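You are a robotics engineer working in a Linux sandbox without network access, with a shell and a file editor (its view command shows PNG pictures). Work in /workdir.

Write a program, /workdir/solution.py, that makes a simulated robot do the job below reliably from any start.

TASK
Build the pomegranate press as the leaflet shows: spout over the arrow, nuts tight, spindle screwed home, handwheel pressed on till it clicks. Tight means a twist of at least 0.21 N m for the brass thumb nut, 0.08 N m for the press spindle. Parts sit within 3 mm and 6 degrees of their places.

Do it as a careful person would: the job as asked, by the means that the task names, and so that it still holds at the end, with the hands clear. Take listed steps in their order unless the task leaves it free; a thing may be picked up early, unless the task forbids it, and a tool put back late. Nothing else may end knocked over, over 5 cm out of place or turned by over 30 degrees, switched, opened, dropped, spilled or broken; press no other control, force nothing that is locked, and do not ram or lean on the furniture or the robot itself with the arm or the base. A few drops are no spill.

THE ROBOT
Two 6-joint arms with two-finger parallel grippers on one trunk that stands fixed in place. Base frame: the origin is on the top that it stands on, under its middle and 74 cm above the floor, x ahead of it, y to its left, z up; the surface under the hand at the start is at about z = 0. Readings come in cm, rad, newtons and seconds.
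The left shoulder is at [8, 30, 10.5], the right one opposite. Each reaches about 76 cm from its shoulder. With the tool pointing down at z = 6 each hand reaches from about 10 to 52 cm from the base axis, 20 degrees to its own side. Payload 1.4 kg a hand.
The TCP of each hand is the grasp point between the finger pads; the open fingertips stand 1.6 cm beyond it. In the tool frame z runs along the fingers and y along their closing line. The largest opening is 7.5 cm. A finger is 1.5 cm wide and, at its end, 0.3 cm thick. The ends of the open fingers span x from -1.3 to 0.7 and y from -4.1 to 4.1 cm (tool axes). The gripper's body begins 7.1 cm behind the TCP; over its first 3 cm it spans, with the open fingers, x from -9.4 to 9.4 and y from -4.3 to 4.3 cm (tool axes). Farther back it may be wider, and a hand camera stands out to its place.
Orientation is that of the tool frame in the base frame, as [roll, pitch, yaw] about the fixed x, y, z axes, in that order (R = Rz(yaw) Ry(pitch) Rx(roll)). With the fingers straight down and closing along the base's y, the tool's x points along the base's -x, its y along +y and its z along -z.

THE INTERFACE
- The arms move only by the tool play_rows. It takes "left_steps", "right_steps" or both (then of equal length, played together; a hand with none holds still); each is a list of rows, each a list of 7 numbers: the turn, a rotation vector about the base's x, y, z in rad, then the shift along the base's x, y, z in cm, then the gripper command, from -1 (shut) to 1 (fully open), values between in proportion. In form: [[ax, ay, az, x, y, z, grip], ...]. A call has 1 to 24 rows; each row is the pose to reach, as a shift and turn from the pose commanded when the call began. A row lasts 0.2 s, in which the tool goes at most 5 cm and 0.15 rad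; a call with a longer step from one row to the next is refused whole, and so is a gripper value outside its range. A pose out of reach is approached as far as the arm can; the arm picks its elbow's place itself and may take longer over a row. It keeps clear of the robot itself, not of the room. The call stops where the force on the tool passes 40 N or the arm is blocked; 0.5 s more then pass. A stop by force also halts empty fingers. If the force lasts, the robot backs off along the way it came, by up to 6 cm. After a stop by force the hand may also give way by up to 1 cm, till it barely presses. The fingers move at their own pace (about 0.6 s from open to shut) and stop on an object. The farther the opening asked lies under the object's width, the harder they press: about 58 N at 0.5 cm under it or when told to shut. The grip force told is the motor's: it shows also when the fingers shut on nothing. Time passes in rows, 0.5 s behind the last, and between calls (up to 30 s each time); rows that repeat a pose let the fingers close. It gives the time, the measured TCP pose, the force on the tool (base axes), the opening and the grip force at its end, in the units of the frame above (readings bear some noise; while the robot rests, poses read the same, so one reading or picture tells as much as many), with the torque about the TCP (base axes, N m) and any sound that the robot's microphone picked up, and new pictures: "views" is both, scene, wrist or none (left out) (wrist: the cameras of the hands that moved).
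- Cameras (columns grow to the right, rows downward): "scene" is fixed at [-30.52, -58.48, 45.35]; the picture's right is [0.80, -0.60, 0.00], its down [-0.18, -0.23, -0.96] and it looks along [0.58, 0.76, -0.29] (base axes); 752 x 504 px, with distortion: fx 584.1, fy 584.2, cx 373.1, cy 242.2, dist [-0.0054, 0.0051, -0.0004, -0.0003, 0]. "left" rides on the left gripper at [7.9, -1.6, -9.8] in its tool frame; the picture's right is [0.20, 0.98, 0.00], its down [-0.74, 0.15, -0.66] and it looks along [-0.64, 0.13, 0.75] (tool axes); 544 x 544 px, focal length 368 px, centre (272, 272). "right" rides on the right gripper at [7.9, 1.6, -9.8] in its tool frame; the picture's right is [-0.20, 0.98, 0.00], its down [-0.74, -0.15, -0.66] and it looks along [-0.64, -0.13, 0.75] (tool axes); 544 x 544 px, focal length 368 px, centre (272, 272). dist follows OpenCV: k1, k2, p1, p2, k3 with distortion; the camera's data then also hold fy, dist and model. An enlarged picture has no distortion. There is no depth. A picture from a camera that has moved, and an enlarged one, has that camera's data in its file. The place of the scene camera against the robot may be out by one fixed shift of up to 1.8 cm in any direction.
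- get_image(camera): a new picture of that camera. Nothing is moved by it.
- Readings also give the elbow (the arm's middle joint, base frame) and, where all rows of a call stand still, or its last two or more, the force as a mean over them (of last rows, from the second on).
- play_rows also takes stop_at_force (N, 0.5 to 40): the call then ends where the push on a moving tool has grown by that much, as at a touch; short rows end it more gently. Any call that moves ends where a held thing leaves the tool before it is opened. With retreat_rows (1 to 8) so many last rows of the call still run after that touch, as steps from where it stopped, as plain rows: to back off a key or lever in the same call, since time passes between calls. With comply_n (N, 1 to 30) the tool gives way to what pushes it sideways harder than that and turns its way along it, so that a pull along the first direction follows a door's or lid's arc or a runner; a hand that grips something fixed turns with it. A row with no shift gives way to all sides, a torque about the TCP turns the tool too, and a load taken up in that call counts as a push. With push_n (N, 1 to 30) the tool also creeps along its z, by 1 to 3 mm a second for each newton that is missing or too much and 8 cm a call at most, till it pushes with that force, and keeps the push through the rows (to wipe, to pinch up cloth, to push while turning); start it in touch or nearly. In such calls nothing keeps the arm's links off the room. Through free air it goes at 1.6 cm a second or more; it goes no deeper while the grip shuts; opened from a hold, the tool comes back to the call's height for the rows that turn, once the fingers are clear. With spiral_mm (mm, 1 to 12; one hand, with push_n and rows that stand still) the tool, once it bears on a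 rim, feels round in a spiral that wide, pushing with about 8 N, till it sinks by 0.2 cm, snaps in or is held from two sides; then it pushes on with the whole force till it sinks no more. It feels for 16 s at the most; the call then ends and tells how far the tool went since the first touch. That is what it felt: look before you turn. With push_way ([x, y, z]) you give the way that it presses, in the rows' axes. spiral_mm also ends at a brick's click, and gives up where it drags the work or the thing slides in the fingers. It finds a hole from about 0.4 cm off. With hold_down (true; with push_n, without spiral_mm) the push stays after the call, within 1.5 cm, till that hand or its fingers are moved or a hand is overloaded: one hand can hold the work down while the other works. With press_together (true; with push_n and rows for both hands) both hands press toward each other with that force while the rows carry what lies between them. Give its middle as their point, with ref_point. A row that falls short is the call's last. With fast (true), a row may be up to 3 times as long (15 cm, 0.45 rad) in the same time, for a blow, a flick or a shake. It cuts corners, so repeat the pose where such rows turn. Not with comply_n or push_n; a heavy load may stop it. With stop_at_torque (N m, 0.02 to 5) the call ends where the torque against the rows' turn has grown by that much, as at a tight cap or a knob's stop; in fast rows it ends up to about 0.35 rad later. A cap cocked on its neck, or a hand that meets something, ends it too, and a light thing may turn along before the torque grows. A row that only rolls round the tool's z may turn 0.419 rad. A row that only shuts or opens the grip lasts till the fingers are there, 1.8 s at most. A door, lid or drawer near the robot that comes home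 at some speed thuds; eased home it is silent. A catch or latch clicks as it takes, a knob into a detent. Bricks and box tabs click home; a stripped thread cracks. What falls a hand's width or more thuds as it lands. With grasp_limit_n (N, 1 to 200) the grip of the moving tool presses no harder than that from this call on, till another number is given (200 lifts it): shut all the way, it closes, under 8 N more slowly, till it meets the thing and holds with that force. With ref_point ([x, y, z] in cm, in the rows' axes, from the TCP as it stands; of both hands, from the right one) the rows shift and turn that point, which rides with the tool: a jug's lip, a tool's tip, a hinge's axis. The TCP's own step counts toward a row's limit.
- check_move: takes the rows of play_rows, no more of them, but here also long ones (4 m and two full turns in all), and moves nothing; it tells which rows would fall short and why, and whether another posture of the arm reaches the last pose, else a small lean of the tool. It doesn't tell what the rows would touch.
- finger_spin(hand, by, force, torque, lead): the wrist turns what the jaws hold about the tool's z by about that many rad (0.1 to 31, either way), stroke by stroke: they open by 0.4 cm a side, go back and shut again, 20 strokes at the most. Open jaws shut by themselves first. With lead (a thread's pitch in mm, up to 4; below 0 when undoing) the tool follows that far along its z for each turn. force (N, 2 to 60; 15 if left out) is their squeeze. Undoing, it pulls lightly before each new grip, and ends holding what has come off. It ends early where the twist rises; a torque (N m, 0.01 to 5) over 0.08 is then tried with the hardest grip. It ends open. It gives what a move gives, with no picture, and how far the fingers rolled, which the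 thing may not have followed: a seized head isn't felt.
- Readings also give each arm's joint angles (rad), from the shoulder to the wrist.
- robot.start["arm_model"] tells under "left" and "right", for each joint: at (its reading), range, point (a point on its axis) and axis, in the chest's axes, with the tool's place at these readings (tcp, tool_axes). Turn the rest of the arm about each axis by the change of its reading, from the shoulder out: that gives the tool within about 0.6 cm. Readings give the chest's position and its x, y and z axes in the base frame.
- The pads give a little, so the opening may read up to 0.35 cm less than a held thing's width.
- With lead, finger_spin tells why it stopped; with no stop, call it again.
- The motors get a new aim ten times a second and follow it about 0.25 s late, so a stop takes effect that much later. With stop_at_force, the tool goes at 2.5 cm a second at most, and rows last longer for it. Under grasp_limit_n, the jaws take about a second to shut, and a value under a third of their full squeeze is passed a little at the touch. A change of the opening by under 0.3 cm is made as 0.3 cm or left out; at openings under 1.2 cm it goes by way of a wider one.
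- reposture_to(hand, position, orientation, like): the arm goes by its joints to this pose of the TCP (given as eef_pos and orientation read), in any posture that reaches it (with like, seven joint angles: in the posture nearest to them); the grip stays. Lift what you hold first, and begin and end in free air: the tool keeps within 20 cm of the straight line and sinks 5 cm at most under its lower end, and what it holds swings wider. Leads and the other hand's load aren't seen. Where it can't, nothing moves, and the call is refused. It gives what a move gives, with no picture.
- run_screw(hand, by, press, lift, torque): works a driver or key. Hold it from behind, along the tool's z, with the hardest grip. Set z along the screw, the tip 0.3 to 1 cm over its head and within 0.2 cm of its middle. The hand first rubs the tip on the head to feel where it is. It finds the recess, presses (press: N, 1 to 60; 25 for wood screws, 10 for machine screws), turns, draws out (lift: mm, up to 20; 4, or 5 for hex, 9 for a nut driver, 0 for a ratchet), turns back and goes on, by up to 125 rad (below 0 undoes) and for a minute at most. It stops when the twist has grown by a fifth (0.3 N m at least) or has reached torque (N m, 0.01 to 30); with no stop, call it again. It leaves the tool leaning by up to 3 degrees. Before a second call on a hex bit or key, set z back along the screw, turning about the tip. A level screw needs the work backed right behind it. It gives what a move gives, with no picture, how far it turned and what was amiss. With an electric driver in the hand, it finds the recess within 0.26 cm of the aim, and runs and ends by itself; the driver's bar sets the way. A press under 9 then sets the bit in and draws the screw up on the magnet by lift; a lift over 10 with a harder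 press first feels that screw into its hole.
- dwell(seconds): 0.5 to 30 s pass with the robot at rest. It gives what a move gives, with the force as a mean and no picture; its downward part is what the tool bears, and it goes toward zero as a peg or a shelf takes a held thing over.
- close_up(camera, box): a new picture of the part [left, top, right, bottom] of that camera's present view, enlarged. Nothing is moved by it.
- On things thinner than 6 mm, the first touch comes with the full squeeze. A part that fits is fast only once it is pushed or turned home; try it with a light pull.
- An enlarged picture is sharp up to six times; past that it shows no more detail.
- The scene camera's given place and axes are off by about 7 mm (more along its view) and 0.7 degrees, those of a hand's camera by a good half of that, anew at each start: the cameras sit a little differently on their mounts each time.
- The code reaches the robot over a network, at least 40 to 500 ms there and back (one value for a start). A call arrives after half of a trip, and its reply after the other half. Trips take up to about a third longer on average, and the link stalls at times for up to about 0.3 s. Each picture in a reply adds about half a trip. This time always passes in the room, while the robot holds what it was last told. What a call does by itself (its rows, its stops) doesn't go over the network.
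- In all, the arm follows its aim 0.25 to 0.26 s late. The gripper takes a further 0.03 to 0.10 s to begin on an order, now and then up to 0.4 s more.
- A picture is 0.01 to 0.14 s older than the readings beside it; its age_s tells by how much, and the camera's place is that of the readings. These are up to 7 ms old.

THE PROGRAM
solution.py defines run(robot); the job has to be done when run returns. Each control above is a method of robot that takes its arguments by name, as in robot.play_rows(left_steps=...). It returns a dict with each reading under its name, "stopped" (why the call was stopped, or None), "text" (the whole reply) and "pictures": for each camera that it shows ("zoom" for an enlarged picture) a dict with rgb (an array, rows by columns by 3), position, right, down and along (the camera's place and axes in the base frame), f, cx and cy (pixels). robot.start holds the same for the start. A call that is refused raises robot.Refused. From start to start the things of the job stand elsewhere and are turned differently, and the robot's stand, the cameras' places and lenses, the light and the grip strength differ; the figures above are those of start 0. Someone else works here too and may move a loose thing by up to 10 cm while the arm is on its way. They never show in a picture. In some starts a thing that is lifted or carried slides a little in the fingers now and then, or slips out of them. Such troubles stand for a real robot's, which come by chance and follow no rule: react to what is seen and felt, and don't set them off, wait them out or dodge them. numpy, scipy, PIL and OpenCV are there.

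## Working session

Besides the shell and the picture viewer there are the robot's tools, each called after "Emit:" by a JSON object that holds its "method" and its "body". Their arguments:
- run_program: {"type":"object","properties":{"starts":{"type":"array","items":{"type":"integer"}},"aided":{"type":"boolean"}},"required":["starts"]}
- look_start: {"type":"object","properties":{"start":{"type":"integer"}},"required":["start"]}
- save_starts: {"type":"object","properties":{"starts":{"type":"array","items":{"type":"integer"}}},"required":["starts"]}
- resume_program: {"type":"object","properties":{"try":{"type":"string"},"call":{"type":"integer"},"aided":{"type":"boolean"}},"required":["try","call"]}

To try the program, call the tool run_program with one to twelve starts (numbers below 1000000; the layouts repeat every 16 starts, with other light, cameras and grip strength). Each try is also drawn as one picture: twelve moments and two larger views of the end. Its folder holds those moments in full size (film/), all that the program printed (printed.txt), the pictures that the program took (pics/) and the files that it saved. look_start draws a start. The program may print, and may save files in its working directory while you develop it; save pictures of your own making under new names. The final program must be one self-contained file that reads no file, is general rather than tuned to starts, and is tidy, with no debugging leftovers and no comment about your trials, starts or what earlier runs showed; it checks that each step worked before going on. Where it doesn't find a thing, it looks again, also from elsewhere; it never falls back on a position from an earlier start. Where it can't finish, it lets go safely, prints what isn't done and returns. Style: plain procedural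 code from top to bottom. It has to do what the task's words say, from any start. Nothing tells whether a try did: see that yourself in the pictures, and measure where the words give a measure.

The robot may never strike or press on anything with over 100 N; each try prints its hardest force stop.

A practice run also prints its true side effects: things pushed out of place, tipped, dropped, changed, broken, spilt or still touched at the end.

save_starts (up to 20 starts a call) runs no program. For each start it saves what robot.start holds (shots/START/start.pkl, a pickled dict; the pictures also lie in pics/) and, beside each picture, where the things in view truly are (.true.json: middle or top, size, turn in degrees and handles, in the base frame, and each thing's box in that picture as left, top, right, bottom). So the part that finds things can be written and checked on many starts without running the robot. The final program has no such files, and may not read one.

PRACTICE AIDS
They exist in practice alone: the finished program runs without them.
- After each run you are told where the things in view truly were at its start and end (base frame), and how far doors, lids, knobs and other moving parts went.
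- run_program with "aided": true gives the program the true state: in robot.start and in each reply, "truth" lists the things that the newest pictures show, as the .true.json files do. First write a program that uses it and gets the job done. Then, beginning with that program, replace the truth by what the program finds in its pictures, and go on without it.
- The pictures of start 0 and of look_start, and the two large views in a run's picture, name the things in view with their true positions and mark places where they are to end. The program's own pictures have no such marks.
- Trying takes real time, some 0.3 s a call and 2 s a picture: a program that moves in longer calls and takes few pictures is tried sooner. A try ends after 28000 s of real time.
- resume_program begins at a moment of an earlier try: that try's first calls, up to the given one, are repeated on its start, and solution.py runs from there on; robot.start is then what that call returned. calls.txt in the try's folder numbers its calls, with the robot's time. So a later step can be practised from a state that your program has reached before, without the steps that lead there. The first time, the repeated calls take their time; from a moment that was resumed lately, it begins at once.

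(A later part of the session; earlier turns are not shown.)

```bash
cd /workdir && cat src/5_motion.py dev/hooks.py dev/replay.py dev/mk.py
```

```text
# ---------------------------------------------------------------- keeping clear

ARM_BALLS = np.array([[0, 0, 0, 6, 4.6], [0, 0, 0, 13, 4.0], [0, 0, 0, 20, 4.0], [1, 0, 0, 0, 5.2], [1, 6, 0, 6, 4.2],
                      [1, 12, 0, 6, 3.4], [1, 18, 0, 6, 3.4], [2, 0, 0, 0, 4.4], [2, 0, 0, -4.5, 4.4]])   # link, centre, radius
ROBOT_BODY = [disc(5.5, 0, 80), disc(5.5, 0, 14, at=shift(6, 30)), disc(5.5, 0, 14, at=shift(6, -30))]


def arm_balls(side, joints, opening, load=None):
    """Centres and radii of balls that fill the arm, the hand and its load (kind, pose in the hand)."""
    frames, balls = links(side, joints + ARMS[side]["offsets"]), hand_balls(side, round(opening, 1))
    if load:
        lining = KINDS[load[0]]["balls"]
        balls = np.vstack([balls, np.c_[carry(load[1], lining[:, :3]), lining[:, 3]]])
    centres = [carry(frames[int(ball[0])], ball[None, 1:4]) for ball in ARM_BALLS]
    centres.append(carry(frames[-1] @ twist(ARMS[side]["wobble"]), balls[:, :3]))
    return np.concatenate(centres, -2), np.r_[ARM_BALLS[:, 4], balls[:, 3]]


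def load_of(side):
    thing = ARMS[side]["load"]
    return thing and (thing["kind"], thing["pose"])


def gaps_to(solids, pose, centres, radii):
    """The least gap from each set of balls to a model; exact up to 3 cm."""
    gaps = np.full(len(centres), 3.0)
    reach = max(norm(piece["middle"]) + piece["radius"] for piece in solids) + 3 + radii
    rows, balls = np.nonzero(np.square(centres - pose[:3, 3]).sum(-1) < reach ** 2)
    if len(rows):
        points = carry(inv(pose), centres[rows, balls])
        least = np.min([slab_distance(piece, carry(inv(piece["at"]), points)) for piece in solids if piece["solid"]], 0)
        np.minimum.at(gaps, rows, least - radii[balls])
    return gaps


def clearance(side, joints, opening, load=None, ignore=(), others=True):
    """The least gap from the arm to the table, the things and the robot, for each row of joint readings."""
    centres, radii = arm_balls(side, np.atleast_2d(joints), opening, load)
    gaps = [(centres[..., 2] - radii).min(1), gaps_to(ROBOT_BODY, np.eye(4), centres[:, 3:], radii[3:])]
    hand = slice(len(ARM_BALLS), None)
    gaps += [(norm(centres[:, hand] - centres[:, k, None], axis=2) - radii[hand]).min(1) - radii[k] for k in range(3)]
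    gaps += [gaps_to([piece], np.eye(4), centres[:, hand], radii[hand]) for piece in WORLD["keep_out"]]
    gaps += [gaps_to(KINDS[thing["kind"]]["solids"], thing["pose"], centres, radii) for thing in THINGS
             if not (thing["hand"] or thing["lost"] or any(thing is other for other in ignore))]
    if others:
        other = other_side(side)
        theirs, sizes = arm_balls(other, ARMS[other]["joints"], 7.5, load_of(other))
        big, mine = sizes > 0.9, radii > 0.5
        apart = norm(centres[:, mine, None] - theirs[big], axis=3) - radii[mine, None] - sizes[big]
        gaps.append(apart.min((1, 2)) - 2)
    return np.min(gaps, 0).clip(max=3)


def other_side(side):
    return "right" if side == "left" else "left"


def leg_is_free(side, begin, end, terminals):
    """Whether a joint move keeps well clear; less is asked near the terminals (place, gap, height)."""
    arm = ARMS[side]
    rough = arm_balls(side, np.linspace(begin, end, 6), arm["opening"], load_of(side))[0]
    path = np.linspace(begin, end, int(norm(np.diff(rough, axis=0), axis=2).max(1).sum() / 1.2) + 3)
    tools = tool_at(side, path)
    away = [norm(tools[:, :3, 3] - place, axis=1) for place, _, _ in terminals]
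    gap = np.min([min(1.8, gap - 0.15) + 0.12 * far for (_, gap, _), far in zip(terminals, away)], 0).clip(max=2)
    height = np.min([place[2] - 1 + 0.5 * far for (place, _, _), far in zip(terminals, away)], 0).clip(max=13)
    return ((tools[:, 2, 3] > height).all() and (joint_room(inverse(side, forward(side, path))) > -0.01).all()
            and (clearance(side, path, arm["opening"], load_of(side)) > gap).all())


def route(side, goal):
    """Joint waypoints from here to the goal, on a random road map; None if there is no way."""
    arm, random = ARMS[side], WORLD["random"]
    ends = np.array([arm["joints"], goal])
    tools = tool_at(side, ends)
    terminals = list(zip(tools[:, :3, 3], clearance(side, ends, arm["opening"], load_of(side)), ends))
    if leg_is_free(side, *ends, terminals):
        return ends
    for count in (150, 500):
        mix = random.uniform(-0.3, 1.3, (count, 1)).clip(0, 1)
        nodes = ends[0] + mix * (ends[1] - ends[0]) + random.uniform(0, 1, (count, 1)) * (
            random.normal(0, [0.25, 0.25, 0.2, 0.2, 0.2, 0.3], (count, 6)) - [0, 0.25, 0.3, 0, 0, 0])
        nodes[:, 3] = nodes[:, 3].clip(max=JOINT_HIGH[3] - 0.05)
        lifted = shift(z=np.array([[2.0], [4], [7], [11], [15]])) @ tools
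        nodes = np.vstack([nodes, joints_for(side, lifted).reshape(-1, 6)])
        nodes = nodes[joint_room(nodes) > 0.03]
        gaps = clearance(side, nodes, arm["opening"], load_of(side))
        nodes = np.vstack([ends, nodes[gaps > min(2, terminals[0][1], terminals[1][1])]])
        cost = norm((nodes[:, None] - nodes) * [1.5, 1.5, 1.2, 0.8, 0.6, 0.4], axis=2) ** 1.15 + 0.25
        checked = set()
        for _ in range(count // 2):
            before, chain = dijkstra(cost, indices=0, return_predecessors=True)[1], [1]
            while chain[0] > 0:
                chain.insert(0, before[chain[0]])
            if chain[0] < 0:
                break
            for a, b in zip(chain, chain[1:]):
                if (a, b) not in checked and not leg_is_free(side, nodes[a], nodes[b], terminals):
                    cost[a, b] = cost[b, a] = 0
                    node = a if a > 1 else b
                    cost[node] *= 1.1
                    break
                checked.add((a, b))
            else:
                return nodes[chain]
    return None


# ---------------------------------------------------------------- moving

def take_readings(reply):
    for side, arm in ARMS.items():
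        joints = inverse(side, read_pose(reply, side))
        arm["joints"] = joints if joint_room(joints) > -0.5 else np.delete(reply[side + "_joint angles"], 2)
        arm["opening"] = max(reply[side + "_gripper_width"], 0.0)
    return reply


def play(side, path, grip=None, **options):
    """Plays joint readings as rows.  The aim leads each joint by the slack that its friction leaves."""
    arm, last, aims = ARMS[side], ARMS[side]["joints"], [ARMS[side]["command"]]
    arm["grip"] = arm["grip"] if grip is None else float(np.clip(grip, 0, 7.5))
    for joints in path:
        arm["way"], last = (arm["way"] + (joints - last) / (0.07 * DEG)).clip(-1, 1), joints
        start, step = aims[-1], untwist(inv(aims[-1]) @ forward(side, joints + arm["bias"] + arm["slack"] * arm["way"]))
        count = int(max(norm(step[:3]) / 0.148, norm(step[3:]) / 4.8)) + 1
        aims += [start @ twist(step * (k + 1) / count) for k in range(count)]
    for first in range(1, len(aims), 24):
        reply = send_rows(side, aims[first:first + 24], **options)
        if reply["stopped"]:
            break
    return reply


def send_rows(side, aims, **options):
    arm = ARMS[side]
    rows = [[*untwist(aim @ inv(arm["command"]))[:3].tolist(), *(aim - arm["command"])[:3, 3].tolist(),
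             arm["grip"] / 3.75 - 1] for aim in aims]
    reply = take_readings(WORLD["robot"].play_rows(**{side + "_steps": rows}, **options))
    arm["command"] = forward(side, arm["joints"]) if reply["stopped"] else aims[-1]
    arm["astray"] = arm.get("astray") or bool(reply["stopped"])
    return reply


def set_grip(side, opening, **options):
    """Moves the fingers alone; returns the opening that they end at."""
    ARMS[side]["grip"] = float(np.clip(opening, 0, 7.5))
    send_rows(side, [ARMS[side]["command"]] * 3, **options)
    return ARMS[side]["opening"]


def resync(side):
    """After a stop the commanded pose is unknown; an absolute move on the spot makes it known again."""
    arm = ARMS[side]
    aim = forward(side, arm["joints"])
    take_readings(WORLD["robot"].reposture_to(
        hand=side, position=aim[:3, 3].tolist(), orientation=Rotation.from_matrix(aim[:3, :3]).as_euler("xyz").tolist(),
        like=np.insert(arm["joints"], 2, 0).tolist()))
    arm.update(command=aim, astray=False, bias=np.zeros(6))


def paced(side, path, pace):
    """Rows along a fine joint path, at most pace cm apart, easing in and out."""
    steps = untwist(inv(forward(side, path[:-1])) @ forward(side, path[1:]))
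    effort = np.max([norm(steps[:, :3], axis=1) / 0.135, norm(steps[:, 3:], axis=1) / pace,
                     np.abs(np.diff(path, axis=0)).max(1) / 0.17], 0)
    effort = np.r_[0, np.cumsum(effort + 1e-9)]
    count = int(effort[-1]) + 1 + min(3, int(effort[-1] * 1.5))
    speed = np.minimum(np.minimum(np.arange(count) + 1, (np.arange(count)[::-1] + 0.6) * 0.8), 2.0)
    marks = np.cumsum(speed) / speed.sum() * effort[-1]
    return np.transpose([np.interp(marks, effort, joint) for joint in path.T])


def learn_slack(side, joints):
    """Learns from where a move through free air has ended."""
    arm = ARMS[side]
    miss = (joints - arm["joints"]).clip(-DEG, DEG)
    arm["slack"] = (arm["slack"] + 0.1 * miss * arm["way"]).clip(0.05 * DEG, 1.2 * DEG)
    arm["bias"] = (arm["bias"] + 0.7 * miss).clip(-3 * DEG, 3 * DEG)


def straight(side, tool):
    """The joint readings along the straight way to a pose."""
    start = tool_at(side)
    step = untwist(inv(start) @ tool)
    path = joints_for(side, start @ np.array([twist(step * part) for part in np.linspace(0, 1, 13)]))
    if joint_room(path).min() < -0.03:
        raise Trouble("a straight move is out of reach")
    return path


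def glide(side, tool, pace=1.2, touch=False, grip=None):
    """Moves the tool straight to a pose; touch says that it may meet something."""
    path = straight(side, tool)
    if play(side, paced(side, path, pace), grip)["stopped"] and not touch:
        raise Trouble("the arm was stopped on its way")
    if not touch:
        learn_slack(side, path[-1])


def settle(side, tool, within=0.06, point=(0, 0, 0), pace=1.2):
    """Moves to a pose in free air and corrects till the point (tool frame) is that near."""
    for _ in range(5):
        glide(side, tool, pace)
        if norm(((tool_at(side) - tool) @ [*point, 1])[:3]) < within:
            break


def travel(side, goal, grip=None):
    """Goes to these joint readings by a free way."""
    waypoints = route(side, goal)
    if waypoints is None and make_room(other_side(side)):
        waypoints = route(side, goal)
    if waypoints is None:
        raise Trouble("the arm finds no free way")
    if ARMS[side].get("astray"):
        resync(side)
    ARMS[side]["bias"] *= 0.4
    rows = np.vstack([paced(side, np.linspace(a, b, 15), 4.0) for a, b in zip(waypoints, waypoints[1:])])
    if play(side, rows, grip)["stopped"]:
        raise Trouble("the arm was stopped on its way")
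    learn_slack(side, goal)


def pointing(x, y, z, yaw=0.0, pitch=0.0):
    """A tool pose: fingers down, turned by yaw, their tips leaning away from the camera by pitch."""
    return shift(x, y, z) @ turn(2, yaw * DEG) @ turn(1, -pitch * DEG) @ DOWN


def make_room(side):
    """Parks an arm high up on its own side; tells whether it has moved."""
    goal = np.array([-0.55 if side == "right" else -0.3, -0.6, 1.5, 1.25, np.pi / 2, 0])
    waypoints = route(side, goal) if norm(ARMS[side]["joints"] - goal) > 0.2 else None
    if waypoints is not None:
        travel(side, goal)
    return waypoints is not None


def view_bank(side):
    """Many postures with the hand's camera looking down on the table."""
    random = WORLD["random"]
    joints = random.uniform([-1.7, -0.9, 0.5, 0, 0.65, -1.95], [1.7, 1.0, 2.3, 1, 2.5, 1.95], (90000, 6))
    joints[:, 3] = random.uniform(-0.2, 1.2, len(joints)) + np.pi - joints[:, 1] - joints[:, 2]
    joints = joints[joint_room(joints) > 0.05]
    tools = forward(side, joints)
    usable = (tools[:, 2, 3] > 8) & (tools[:, 0, 3] > 5) & (joint_room(inverse(side, tools)) > 0)
    return joints[usable], inv(tools[usable] @ MOUNT[side])


def aim_camera(side, place, distance, slant=0.0, avoid=None):
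    """Brings the hand's camera to where it sees a place above the fingers, from about this far and slant.

    avoid is a direction from the place that the camera should not look from.
    """
    joints, cameras = ARMS[side]["views"]
    local = cameras[:, :3, :3] @ place + cameras[:, :3, 3]
    back = -np.einsum("nji,nj->ni", cameras[:, :3, :3], unit(local))
    picture = local[:, :2] / local[:, 2:].clip(0.1)
    cost = (np.square((picture - [0, -0.36]) / [0.22, 0.12]).sum(1) + np.square(np.log(norm(local, axis=1) / distance) / 0.2)
            + np.square((np.arccos(back[:, 2]) - slant * DEG) / (18 * DEG)) + 0.8 * norm(joints - ARMS[side]["joints"], axis=1))
    if avoid is not None:
        cost += 8 * np.exp(-np.square(norm(back - avoid, axis=1) / 0.35))
    best = joints[np.argsort(cost)[:400]]
    for goal in best[clearance(side, best, 7.5, load_of(side), others=False) > 2][:4]:
        if route(side, goal) is not None or make_room(other_side(side)) and route(side, goal) is not None:
            travel(side, goal)
            return True
    return False
import pickle, time, traceback, copy
LOG = []
NOTES = []
def note(*a):
    with np.printoptions(precision=2, suppress=True, linewidth=200):
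        NOTES.append('%d: ' % len(LOG) + ' '.join(('%.2f' % x if isinstance(x, (float, np.floating)) else str(x)) for x in a))
class Spy:
    def __init__(s, robot): s.r = robot; s.start = robot.start; s.Refused = robot.Refused
    def __getattr__(s, name):
        def f(**kw):
            r = getattr(s.r, name)(**kw)
            LOG.append(dict(name=name, kw=kw, r={k: (v if k != 'pictures' else {a: {c: d for c, d in b.items() if c != 'rgb'} for a, b in v.items()}) for k, v in r.items() if k != 'text' or r.get('stopped')}))
            if r.get('stopped'): note('STOP', name, r['stopped'])
            return r
        return f
def hooked(inner):
    def run(robot):
        t0 = time.process_time()
        try: inner(Spy(robot))
        except Exception: print(traceback.format_exc()[-700:]); NOTES.append(traceback.format_exc())
        print('calls', len(LOG), 'cpu %.0f' % (time.process_time() - t0))
        pickle.dump(dict(log=LOG, start={k: (v if k != 'pictures' else {a: {c: d for c, d in b.items() if c != 'rgb'} for a, b in v.items()}) for k, v in robot.start.items()}), open('log.pkl', 'wb'))
        open('notes.txt', 'w').write('\n'.join(NOTES) + '\n')
    return run
SHOW = dict(on=True, dir='.')
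def show(shot, name=None):
    note('fits', ' '.join('%s%s:%.2f/%d/%.1f' % ('' if t else '!', k[:5], f['share'], f['count'], f['surprise']) for k, t, f in shot.get('fits', [])))
    if not SHOW['on']: return
    im = cv2.resize(shot['colours'].clip(0, 255).astype(np.uint8)[..., ::-1], None, fx=1.5, fy=1.5, interpolation=cv2.INTER_CUBIC)
    for k, t, f in shot.get('fits', []):
        for (u, v), g in zip(f['pixels'], f['there']):
            cv2.circle(im, (int(((u + .5) * 1.5 - .5) * 16), int(((v + .5) * 1.5 - .5) * 16)), 14, ((0, 255, 0) if t else (0, 255, 255)) if g > 0.5 else ((255, 160, 0) if t else (255, 0, 255)), -1, cv2.LINE_AA, 4)
    cv2.imwrite('%s/v%04d.jpg' % (SHOW['dir'], len(LOG)), im, [cv2.IMWRITE_JPEG_QUALITY, 88])
"""offline access to the pictures of a run"""
import pickle,glob,sys,os,time,numpy as np
from PIL import Image
sys.path.insert(0,'/workdir/tmp'); from mont import mont
exec(''.join(open(f).read() for f in sorted(glob.glob('/workdir/src/[0-9]*.py')))+open('/workdir/dev/hooks.py').read())
np.set_printoptions(precision=2,suppress=True,linewidth=200)
class Tape:
    Refused=RuntimeError
    def __init__(s,run):
        d=pickle.load(open(f'/workdir/runs/{run}/log.pkl','rb')); s.start=d['start']; s.log=d['log']; s.run=run
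        files=[f for f in sorted(glob.glob(f'/workdir/runs/{run}/pics/*.png')) if '/000_' not in f]
        s.shots=[i for i,e in enumerate(s.log) if e['r'].get('pictures')]; s.files=dict(zip(s.shots,files))
    def seek(s,i):
        s.i=i; LOG[:]=[0]*(i+1)
        for e in s.log[:i][::-1]:
            if 'left_eef_pos' in e['r']: take_readings(e['r']); break
        return s.log[i]['kw']['camera']
    def get_image(s,camera):
        r=s.log[s.i]['r']; k=list(r['pictures'])[0]
        return dict(pictures={camera:dict(r['pictures'][k],rgb=np.array(Image.open(s.files[s.i]).convert('RGB')))})
view_bank=lambda side: None
"""mk.py MAIN [final]: concatenates src/*.py (+dev hooks) into solution.py"""
import sys,glob
parts=[open(f).read() for f in sorted(glob.glob('/workdir/src/[0-9]*.py'))]
text=''.join(parts)
if sys.argv[1]=='final':
    text=''.join(l for l in text.splitlines(True) if '#DBG' not in l)
else:
    text+='\n'+open('/workdir/dev/hooks.py').read()+'\n'
    if sys.argv[1]!='dev': text+=open(sys.argv[1]).read()
    text+='\nrun = hooked(run)\n'
open('/workdir/solution.py','w').write(text); compile(text,'solution.py','exec'); print(len(text.splitlines()),'lines')
```

```bash
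cd /workdir && cat dev/e5.py dev/e4.py tmp/t.py tmp/mont.py && ls runs/009_start0 runs/009_start0/pics | head -150 && cat dev/dimfit.py
```

```text
def run(robot):
    begin(robot); SHOW['on']=False
    for side in SIDES:
        take_shot(side)
        glide(side, pointing(36, 29.5*SIDES[side], 29, 0, 32), 3.0); resync(side)
    WORLD["keep_out"] = [slab(45, 130, 1, -5, 9, at=shift(50)), slab(10, 20, 1, -5, 30, at=shift(63,28)), slab(12, 12, 1, -5, 17, at=shift(42,-28)), slab(2,11,1,0,20.5,at=shift(30,28))]
    make_room("right")
    for kind,x,y,a in (("base",30,28,90),("floor",43.6,48.6,-101),("hoop",39.8,9.2,0),("plunger",38.9,62.1,0),("bar",42.6,28.2,90),("nut",14.5,3.8,0),("nut",46.9,5.2,0),("full rack",24.1,3.8,-101)):
        T=shift(x,y)@turn(2,a*DEG); add_thing(kind,T,spread_of(T,0,1,0.1,0.02))
    aim_camera("left",np.array([36,20,0.]),42); observe("left")
    for side,P,w in (("left",(48.5,60,1),5),("left",(14.5,3.8,1),3),("left",(41,-5,2),7),("left",(55,-6,1),7),("left",(24,4,3),9),("left",(30,18.8,18),3),("left",(35,23,4),4),("left",(39.8,9.2,1),7),("left",(43.6,48.6,1),7),("left",(14,54,1),10),("left",(55,28,8),0)):
        P=np.array(P,float); avoid=None
        for dist,slant in ((28,10),(26,50),(26,66)) if w else ((50,30),(45,45)):
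            if not aim_camera(side,P,dist,slant,avoid): note('none',P); continue
            shot=observe(side); C=camera_of(shot); avoid=unit(C[:3,3]-P); d=carry(inv(C),P[None])[0]; u,v=project(shot,d); h=max(46,w*368/d[2])
            if w: robot.close_up(camera=side,box=[int(np.clip(a,0,544)) for a in (u-h,v-h,u+h,v+h)])
            note('view',P,C[:3,3])
def run(robot):
    begin(robot)
    for side in SIDES:
        robot.get_image(camera=side)
        glide(side, pointing(36, 29.5*SIDES[side], 29, 0, 32), 3.0); resync(side)
    WORLD["keep_out"] = [slab(45, 130, 1, -5, 20, at=shift(50)), slab(10, 130, 1, -5, 32, at=shift(66))]
    make_room("right")
    for side, places in (("left", [(42, 28), (45, 55), (45, 80), (20, 75), (18, 52), (20, 28), (18, 4), (42, 4)]), ("right", [(20, -22), (42, -22)])):
        for x, y in places:
            ok = aim_camera(side, np.array([x, y, 0.0]), 40)
            note(side, x, y, ok, ARMS[side]["joints"], ARMS[side]["slack"]/DEG)
            if ok: robot.get_image(camera=side)
exec(open('/workdir/dev/replay.py').read())
tape=Tape(sys.argv[1]); begin(tape); SHOW['dir']='/workdir/tmp/v'; os.system('rm -rf /workdir/tmp/v; mkdir -p /workdir/tmp/v')
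up=[np.eye(4)]
WANT={'base':(1,up),'full rack':(1,up),'bar':(1,up),'pan':(1,up),'floor':(1,up),'hoop':(1,up),'full block':(1,up),'plunger':(1,up),'wheel':(1,up),'nut':(2,up),'spindle':(1,[shift(z=0.55)@turn(1,79*DEG)])}
for i in tape.shots:
    t=time.time(); side=tape.seek(i); shot=observe(side); t1=time.time()
    if i>6:
      for kind,(n,rests) in WANT.items():
        while len(things_of(kind))<n and detect(shot,kind,rests,np.zeros(2),200): note('FOUND',kind)
      show(shot)
    note('time',t1-t,time.time()-t1,ARMS[side]['offsets']/DEG)
print('\n'.join(NOTES))
for t in THINGS: print(t['kind'],t['lost'],t['pose'][:3,3],np.degrees(np.arctan2(t['pose'][1,0],t['pose'][0,0])).round(1))
import sys
from PIL import Image, ImageDraw
def mont(files,out,cols,scale=1.0,labels=None):
    ims=[Image.open(f).convert('RGB') if isinstance(f,str) else Image.fromarray(f) for f in files]
    ims=[im.resize((int(im.width*scale),int(im.height*scale)),Image.LANCZOS) for im in ims]
    w=max(i.width for i in ims);h=max(i.height for i in ims)
    rows=(len(ims)+cols-1)//cols
    M=Image.new('RGB',(w*cols,h*rows))
    for k,im in enumerate(ims):
        d=ImageDraw.Draw(im); d.text((4,4),labels[k] if labels else (files[k][-40:] if isinstance(files[k],str) else str(k)),fill=(255,255,0))
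        M.paste(im,(k%cols*w,k//cols*h))
    M.save(out)
if __name__=='__main__':
    mont(sys.argv[4:],sys.argv[1],int(sys.argv[2]),float(sys.argv[3]))
runs/009_start0:
calls.txt
film
film.png
log.pkl
notes.txt
pics
printed.txt
solution.py

runs/009_start0/pics:
000_left.json
000_left.png
000_right.json
000_right.png
000_scene.json
000_scene.png
001_left.json
001_left.png
004_right.json
004_right.png
011_left.json
011_left.png
013_left.json
013_left.png
014_zoom.json
014_zoom.png
017_left.json
017_left.png
018_zoom.json
018_zoom.png
021_left.json
021_left.png
022_zoom.json
022_zoom.png
025_left.json
025_left.png
026_zoom.json
026_zoom.png
028_left.json
028_left.png
029_zoom.json
029_zoom.png
032_left.json
032_left.png
033_zoom.json
033_zoom.png
036_left.json
036_left.png
037_zoom.json
037_zoom.png
040_left.json
040_left.png
041_zoom.json
041_zoom.png
043_left.json
043_left.png
044_zoom.json
044_zoom.png
047_left.json
047_left.png
048_zoom.json
048_zoom.png
050_left.json
050_left.png
051_zoom.json
051_zoom.png
054_left.json
054_left.png
055_zoom.json
055_zoom.png
058_left.json
058_left.png
059_zoom.json
059_zoom.png
061_left.json
061_left.png
062_zoom.json
062_zoom.png
065_left.json
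065_left.png
066_zoom.json
066_zoom.png
069_left.json
069_left.png
070_zoom.json
070_zoom.png
072_left.json
072_left.png
073_zoom.json
073_zoom.png
076_left.json
076_left.png
077_zoom.json
077_zoom.png
080_left.json
080_left.png
081_zoom.json
081_zoom.png
084_left.json
084_left.png
085_zoom.json
085_zoom.png
087_left.json
087_left.png
088_zoom.json
088_zoom.png
091_left.json
091_left.png
092_zoom.json
092_zoom.png
094_left.json
094_left.png
095_zoom.json
095_zoom.png
098_left.json
098_left.png
099_zoom.json
099_zoom.png
101_left.json
101_left.png
102_zoom.json
102_zoom.png
105_left.json
105_left.png
106_zoom.json
106_zoom.png
110_left.json
110_left.png
111_zoom.json
111_zoom.png
114_left.json
114_left.png
115_zoom.json
115_zoom.png
117_left.json
117_left.png
118_zoom.json
118_zoom.png
121_left.json
121_left.png
122_zoom.json
122_zoom.png
124_left.json
124_left.png
128_left.json
128_left.png
exec(open('/workdir/dev/tools.py').read()); exec(open('/workdir/dev/geo.py').read())
exec(open('/workdir/dev/dims.py').read())
def gripmask(side):
    m=np.full((544,544),255,np.uint8)
    P=np.array([[0,335],[160,180],[190,200],[140,460],[275,420],[345,425],[345,225],[390,222],[544,410],[544,544],[0,544]])
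    if side=='right': P[:,0]=544-P[:,0]
    cv2.fillPoly(m,[P],0); return cv2.erode(m,np.ones((9,9),np.uint8))
def usable(p,C,X):
    uv=project(p,C,X); h,w=p['rgb'].shape[:2]; ok=(uv>3).all(1)&(uv<[w-4,h-4]).all(1)
    if p.get('side'):
        f=project(dict(f=368.1,cx=272,cy=272),C,X).clip(0,543).astype(int); ok&=gripmask(p['side'])[f[:,1],f[:,0]]>0
    return ok
def objpose(o): return pose(rz(o['v'][2])@rx(o.get('tilt',0)),(o['v'][0],o['v'][1],o['z']))
def fit(views,objs,D,free,reaches,show=None,camprior=(0.05,2.0)):
    # views: dict(p, cam index, scene id); cams: list of poses
    for reach in reaches:
        M=models(D); Md=[models({**D,k:D[k]+1e-4}) for k in free]
        nC,nO=len(CAMS),len(objs); N=6*nC+3*nO+len(free); H=np.zeros((N,N));b=np.zeros(N); tot=[]
        for v in views:
            p=v['p'];C=CAMS[v['cam']];eye=C[:3,3]; mine=[(j,o) for j,o in enumerate(objs) if o['scene']==v['scene']]; v['dbg']=[]
            for j,o in mine:
                T=objpose(o); dist=np.linalg.norm(T[:3,3]-eye); step=max(0.1037,5.13*dist/p['f'])
                E=model_edges(M[o['kind']],T,eye,step); ok=(E[:,9]>=0)&usable(p,C,E[:,:3])
                if ok.sum()<5: continue
                for _,o2 in mine:
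                    ok[ok]=~behind(M[o2['kind']],objpose(o2),eye,E[ok,:3],-0.03 if o2 is o else 0.15)
                if ok.sum()<5: continue
                X=E[ok,:3]; uv=project(p,C,X); d=project(p,C,X+0.01*E[ok,3:6])-uv; n=d[:,::-1]*[1,-1]; n/=np.linalg.norm(n,axis=1)[:,None]
                rr=reach*max(1,(p['f']/500))**0.5
                e,g=nearest_edge(p,uv,n,rr)
                G=np.stack([((project(p,C,X+0.001*a)-uv)*n).sum(1)/0.001 for a in np.eye(3)],1)
                J=np.zeros((len(X),N)); J[:,6*v['cam']:6*v['cam']+6]=-np.c_[np.cross(X-eye,G),G]
                J[:,6*nC+3*j:6*nC+3*j+3]=np.c_[G[:,:2],np.cross(X-T[:3,3],G)[:,2]]
                for k,name in enumerate(free):
                    if name.split('_')[0]==o['kind']:
                        E2=model_edges(Md[k][o['kind']],T,eye,step)
                        if len(E2)==len(E): J[:,6*nC+3*nO+k]=((E2[ok,:3]-X)*G).sum(1)/1e-4
                sg=0.4*max(1,(p['f']/500))**0.5
                w=np.clip(g/0.06,0,1)**2*np.where(E[ok,9]==1,0.25,1)/(1+(e/(0.25*rr))**2)**2/sg**2
                H+=J.T@(J*w[:,None]);b+=J.T@(w*e); tot.append(e[g>0.05]); v['dbg'].append((uv,uv+n*e[:,None],w*sg**2))
        for c in range(nC):
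            for k in range(6): H[6*c+k,6*c+k]+=1/camprior[k//3]**2
        for j,o in enumerate(objs):
            for k in range(3):
                i=6*nC+3*j+k; w=1/o['sig'][k]**2; H[i,i]+=w+(1/0.3**2 if k==2 else 0.2); b[i]+=w*(o['v0'][k]-o['v'][k])
        for k in range(len(free)): H[-len(free)+k,-len(free)+k]+=1/0.1**2
        x=np.linalg.solve(H,b)
        for c in range(nC): CAMS[c]=pose(rotmat(x[6*c:6*c+3])@CAMS[c][:3,:3],CAMS[c][:3,3]+x[6*c+3:6*c+6])
        for j,o in enumerate(objs): o['v']=o['v']+x[6*nC+3*j:6*nC+3*j+3]
        for k,name in enumerate(free): D[name]+=x[6*nC+3*nO+k]
        print('reach',reach,'n',sum(map(len,tot)),'med',np.median(np.abs(np.concatenate(tot))).round(3),flush=True)
    if free: print({k:round(float(D[k]),3) for k in free})
def draw(v,s=1.5):
    im=cv2.resize(v['p']['rgb'],None,fx=s,fy=s,interpolation=cv2.INTER_CUBIC)
    for uv,e,w in v['dbg']:
        dots(im,uv[w>0.1],(0,255,0),0.8,s); dots(im,uv[w<=0.1],(0,160,255),0.8,s)
    return im
def snap(v,objs,D,sig=(0.03,1.0)):
    M=models(D);p=v['p'];rng=np.random.default_rng(0)
    for it in range(2):
        C=CAMS[v['cam']];eye=C[:3,3]; mine=[o for o in objs if o['scene']==v['scene']]
        E=np.vstack([model_edges(M[o['kind']],objpose(o),eye,max(0.15,10*np.linalg.norm(objpose(o)[:3,3]-eye)/p['f'])) for o in mine]); E=E[(E[:,9]>=0)&usable(p,C,E[:,:3])]
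        for o in mine: E=E[~behind(M[o['kind']],objpose(o),eye,E[:,:3])]
        X=E[:,:3]; uv=project(p,C,X); d=project(p,C,X+0.01*E[:,3:6])-uv; n=d[:,::-1]*[1,-1]
        sg=np.repeat(sig,3)/(1+2*it)
        J=np.stack([(project(p,pose(rotmat(a[:3])@C[:3,:3],eye+a[3:]),X)-uv)*100 for a in np.diag(sg)*0.01],2)
        x,s=search(p,uv,n,np.where(E[:,9]==1,0.4,1.0),J,rng); x=x*sg
        CAMS[v['cam']]=pose(rotmat(x[:3])@C[:3,:3],eye+x[3:])
    for k in (0,2,4,8): p.pop(k,None)
    return s
```

View /workdir/start0/pics/000_scene.png

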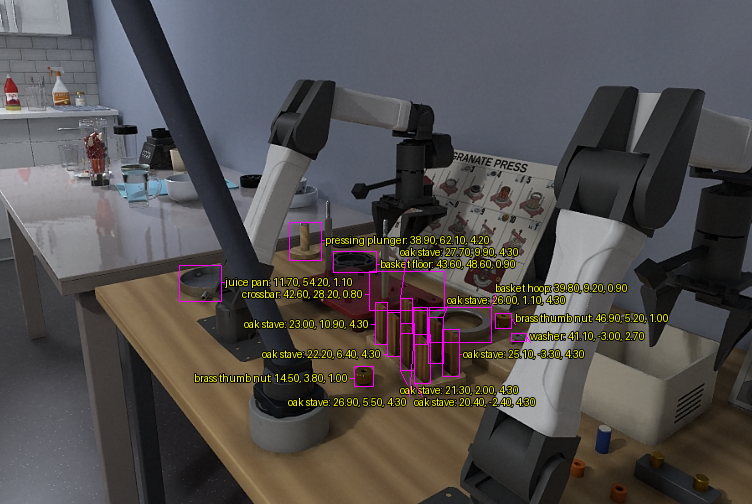

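```bash
cd /workdir && python tmp/mont.py tmp/a.png 4 0.75 $(ls runs/009_start0/pics/*_zoom.png | head -12) && python tmp/mont.py tmp/b.png 4 0.75 $(ls runs/009_start0/pics/*_zoom.png | tail -n +13 | head -18 | sed -n '1,3p;7,18p') && python -c "
from PIL import Image
import glob
print([Image.open(f).size for f in sorted(glob.glob('runs/009_start0/pics/*_zoom.png'))][:5])"; cat runs/009_start0/notes.txt | cut -c1-200 | head -80
```

```text
[(544, 544), (544, 544), (544, 544), (544, 544), (544, 544)]
1: fingers left 0.98 1.61
4: fingers right 0.97 2.83
9: fingers left 0.93 0.65
9: fits base:0.93/134/1.5 bar:0.88/97/0.8 hoop:0.72/48/1.0 nut:0.78/26/1.5
11: fingers left 1.00 0.52
11: fits base:0.93/33/2.1 bar:0.71/36/3.0 floor:0.95/183/1.4 plung:0.88/113/4.0
12: view [48.5 60.   1. ] [37.42 55.94 31.81]
14: fingers left 1.00 0.45
14: fits floor:0.94/146/1.5 plung:0.92/98/3.2
15: view [48.5 60.   1. ] [30.84 64.32 28.18]
17: fingers left 0.99 0.53
17: fits floor:0.91/118/2.1 plung:0.85/76/1.6
18: view [48.5 60.   1. ] [36.65 27.37 21.64]
20: fingers left 0.99 0.66
20: fits base:0.75/38/1.8 !full :0.87/407/6.0 !nut:0.75/78/5.8
21: view [14.5  3.8  1. ] [10.57 12.53 30.51]
23: fits full :0.92/441/5.4 nut:0.71/75/1.4
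24: view [14.5  3.8  1. ] [19.83 22.44 18.83]
26: fits full :0.94/333/3.2 hoop:0.93/33/2.4 nut:0.78/76/1.0
27: view [14.5  3.8  1. ] [ 8.53 22.37 25.09]
29: fits full :1.00/13/1.8 hoop:0.79/63/1.5
30: view [41. -5.  2.] [33.44  9.62 24.9 ]
32: fits full :0.84/119/2.3
33: view [41. -5.  2.] [46.97 15.82 17.95]
35: fits 
36: view [41. -5.  2.] [23.95  1.   26.2 ]
38: fits !base:0.75/10/1.6 bar:0.85/27/1.9 full :0.69/27/1.8 hoop:0.84/109/2.1 nut:0.59/76/1.0
39: view [55. -6.  1.] [37.31  2.14 27.14]
41: fits 
42: view [55. -6.  1.] [21.72  0.12 22.87]
44: fits base:0.89/18/0.5 full :0.83/191/1.6 hoop:0.83/119/2.5 nut:0.69/76/2.8
45: view [55. -6.  1.] [43.41 15.54 28.22]
47: fits full :0.93/371/3.6 hoop:0.85/47/1.3 nut:0.55/77/1.1 nut:0.90/45/0.8
48: view [24.  4.  3.] [21.3  10.29 28.4 ]
50: fits !base:0.52/30/1.8 bar:1.00/23/2.2 full :0.89/432/3.5 hoop:0.86/104/1.7 nut:0.78/76/0.6 nut:0.88/58/1.5
51: view [24.  4.  3.] [11.03 12.89 25.49]
53: fits full :0.87/344/2.2 hoop:0.87/48/0.7 nut:0.74/76/0.6
54: view [24.  4.  3.] [23.65 21.21 25.51]
56: fits base:0.93/91/1.4 bar:0.91/75/1.2 full :0.87/244/2.2 hoop:0.83/92/1.4 nut:0.69/76/1.4
57: view [30.  18.8 18. ] [26.05 15.11 37.53]
59: fits base:0.92/138/2.9 bar:0.96/62/0.8 full :0.88/245/0.9 hoop:0.88/69/0.9 nut:0.88/60/0.6
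60: view [30.  18.8 18. ] [17.91 24.33 29.73]
62: fits base:0.86/72/1.5 bar:0.99/23/1.1 full :0.98/41/1.7 hoop:0.85/104/1.6 nut:0.93/54/0.8
63: view [30.  18.8 18. ] [11.06 15.74 24.33]
65: fits base:0.95/145/3.2 bar:0.95/98/1.4 hoop:0.70/49/2.0 nut:0.72/28/0.9
66: view [35. 23.  4.] [32.17 19.13 31.06]
68: fits base:0.90/267/1.7 bar:1.00/75/1.4 floor:0.93/97/0.5 hoop:0.74/49/0.9 plung:0.93/62/0.8
69: view [35. 23.  4.] [13.78 13.36 22.42]
71: fits base:0.88/229/3.2 full :0.98/32/1.3 floor:0.85/87/2.7 hoop:0.93/50/3.4 plung:0.84/17/0.7 nut:0.85/35/0.4
72: view [35. 23.  4.] [ 7.27 14.77 15.26]
74: fits base:0.96/86/1.2 bar:0.95/70/1.3 full :0.79/122/1.0 hoop:0.83/127/1.3 nut:0.75/76/0.8
75: view [39.8  9.2  1. ] [32.62  5.77 28.89]
77: fits base:0.89/94/2.3 bar:0.97/78/1.0 full :0.79/146/2.3 floor:0.89/66/1.2 hoop:0.85/143/2.1 nut:0.93/63/0.4
78: view [39.8  9.2  1. ] [20.14 -1.02 16.58]
80: fits base:0.97/84/1.6 bar:0.90/41/1.3 full :0.93/310/2.3 hoop:0.81/87/0.9 nut:0.91/54/0.3
81: view [39.8  9.2  1. ] [12.7  10.07 18.96]
83: fits base:0.89/67/3.2 bar:0.76/63/1.7 floor:0.98/191/3.0 plung:0.77/15/0.8
84: view [43.6 48.6  1. ] [32.27 42.7  28.62]
86: fits base:0.97/35/3.0 bar:0.99/40/1.8 floor:0.91/199/1.1 plung:0.85/55/1.6
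87: view [43.6 48.6  1. ] [20.9  62.45 22.44]
90: fits base:0.91/137/1.9 bar:0.86/48/1.0 floor:0.94/197/1.6 plung:0.78/76/1.1
91: view [43.6 48.6  1. ] [42.74 19.79 16.37]
93: fits 
94: view [14. 54.  1.] [20.02 48.12 24.64]
96: fits base:0.93/20/3.0 floor:0.56/120/1.5 plung:0.84/43/0.6
97: view [14. 54.  1.] [ 1.29 39.73 23.99]
99: fits bar:1.00/23/3.2 floor:0.96/164/2.4 plung:0.77/22/0.3
100: view [14. 54.  1.] [ 2.08 60.7  21.19]
102: fits base:0.98/42/1.2 bar:0.95/106/1.1 floor:0.89/86/1.3 hoop:0.91/57/1.4 nut:0.70/75/1.1
102: view [55. 28.  8.] [29.16 25.99 39.22]
105: fits base:0.92/77/1.9 bar:0.96/113/1.1 floor:0.96/121/0.9 plung:0.74/62/1.1
105: view [55. 28.  8.] [33.09 -3.33 21.17]
```

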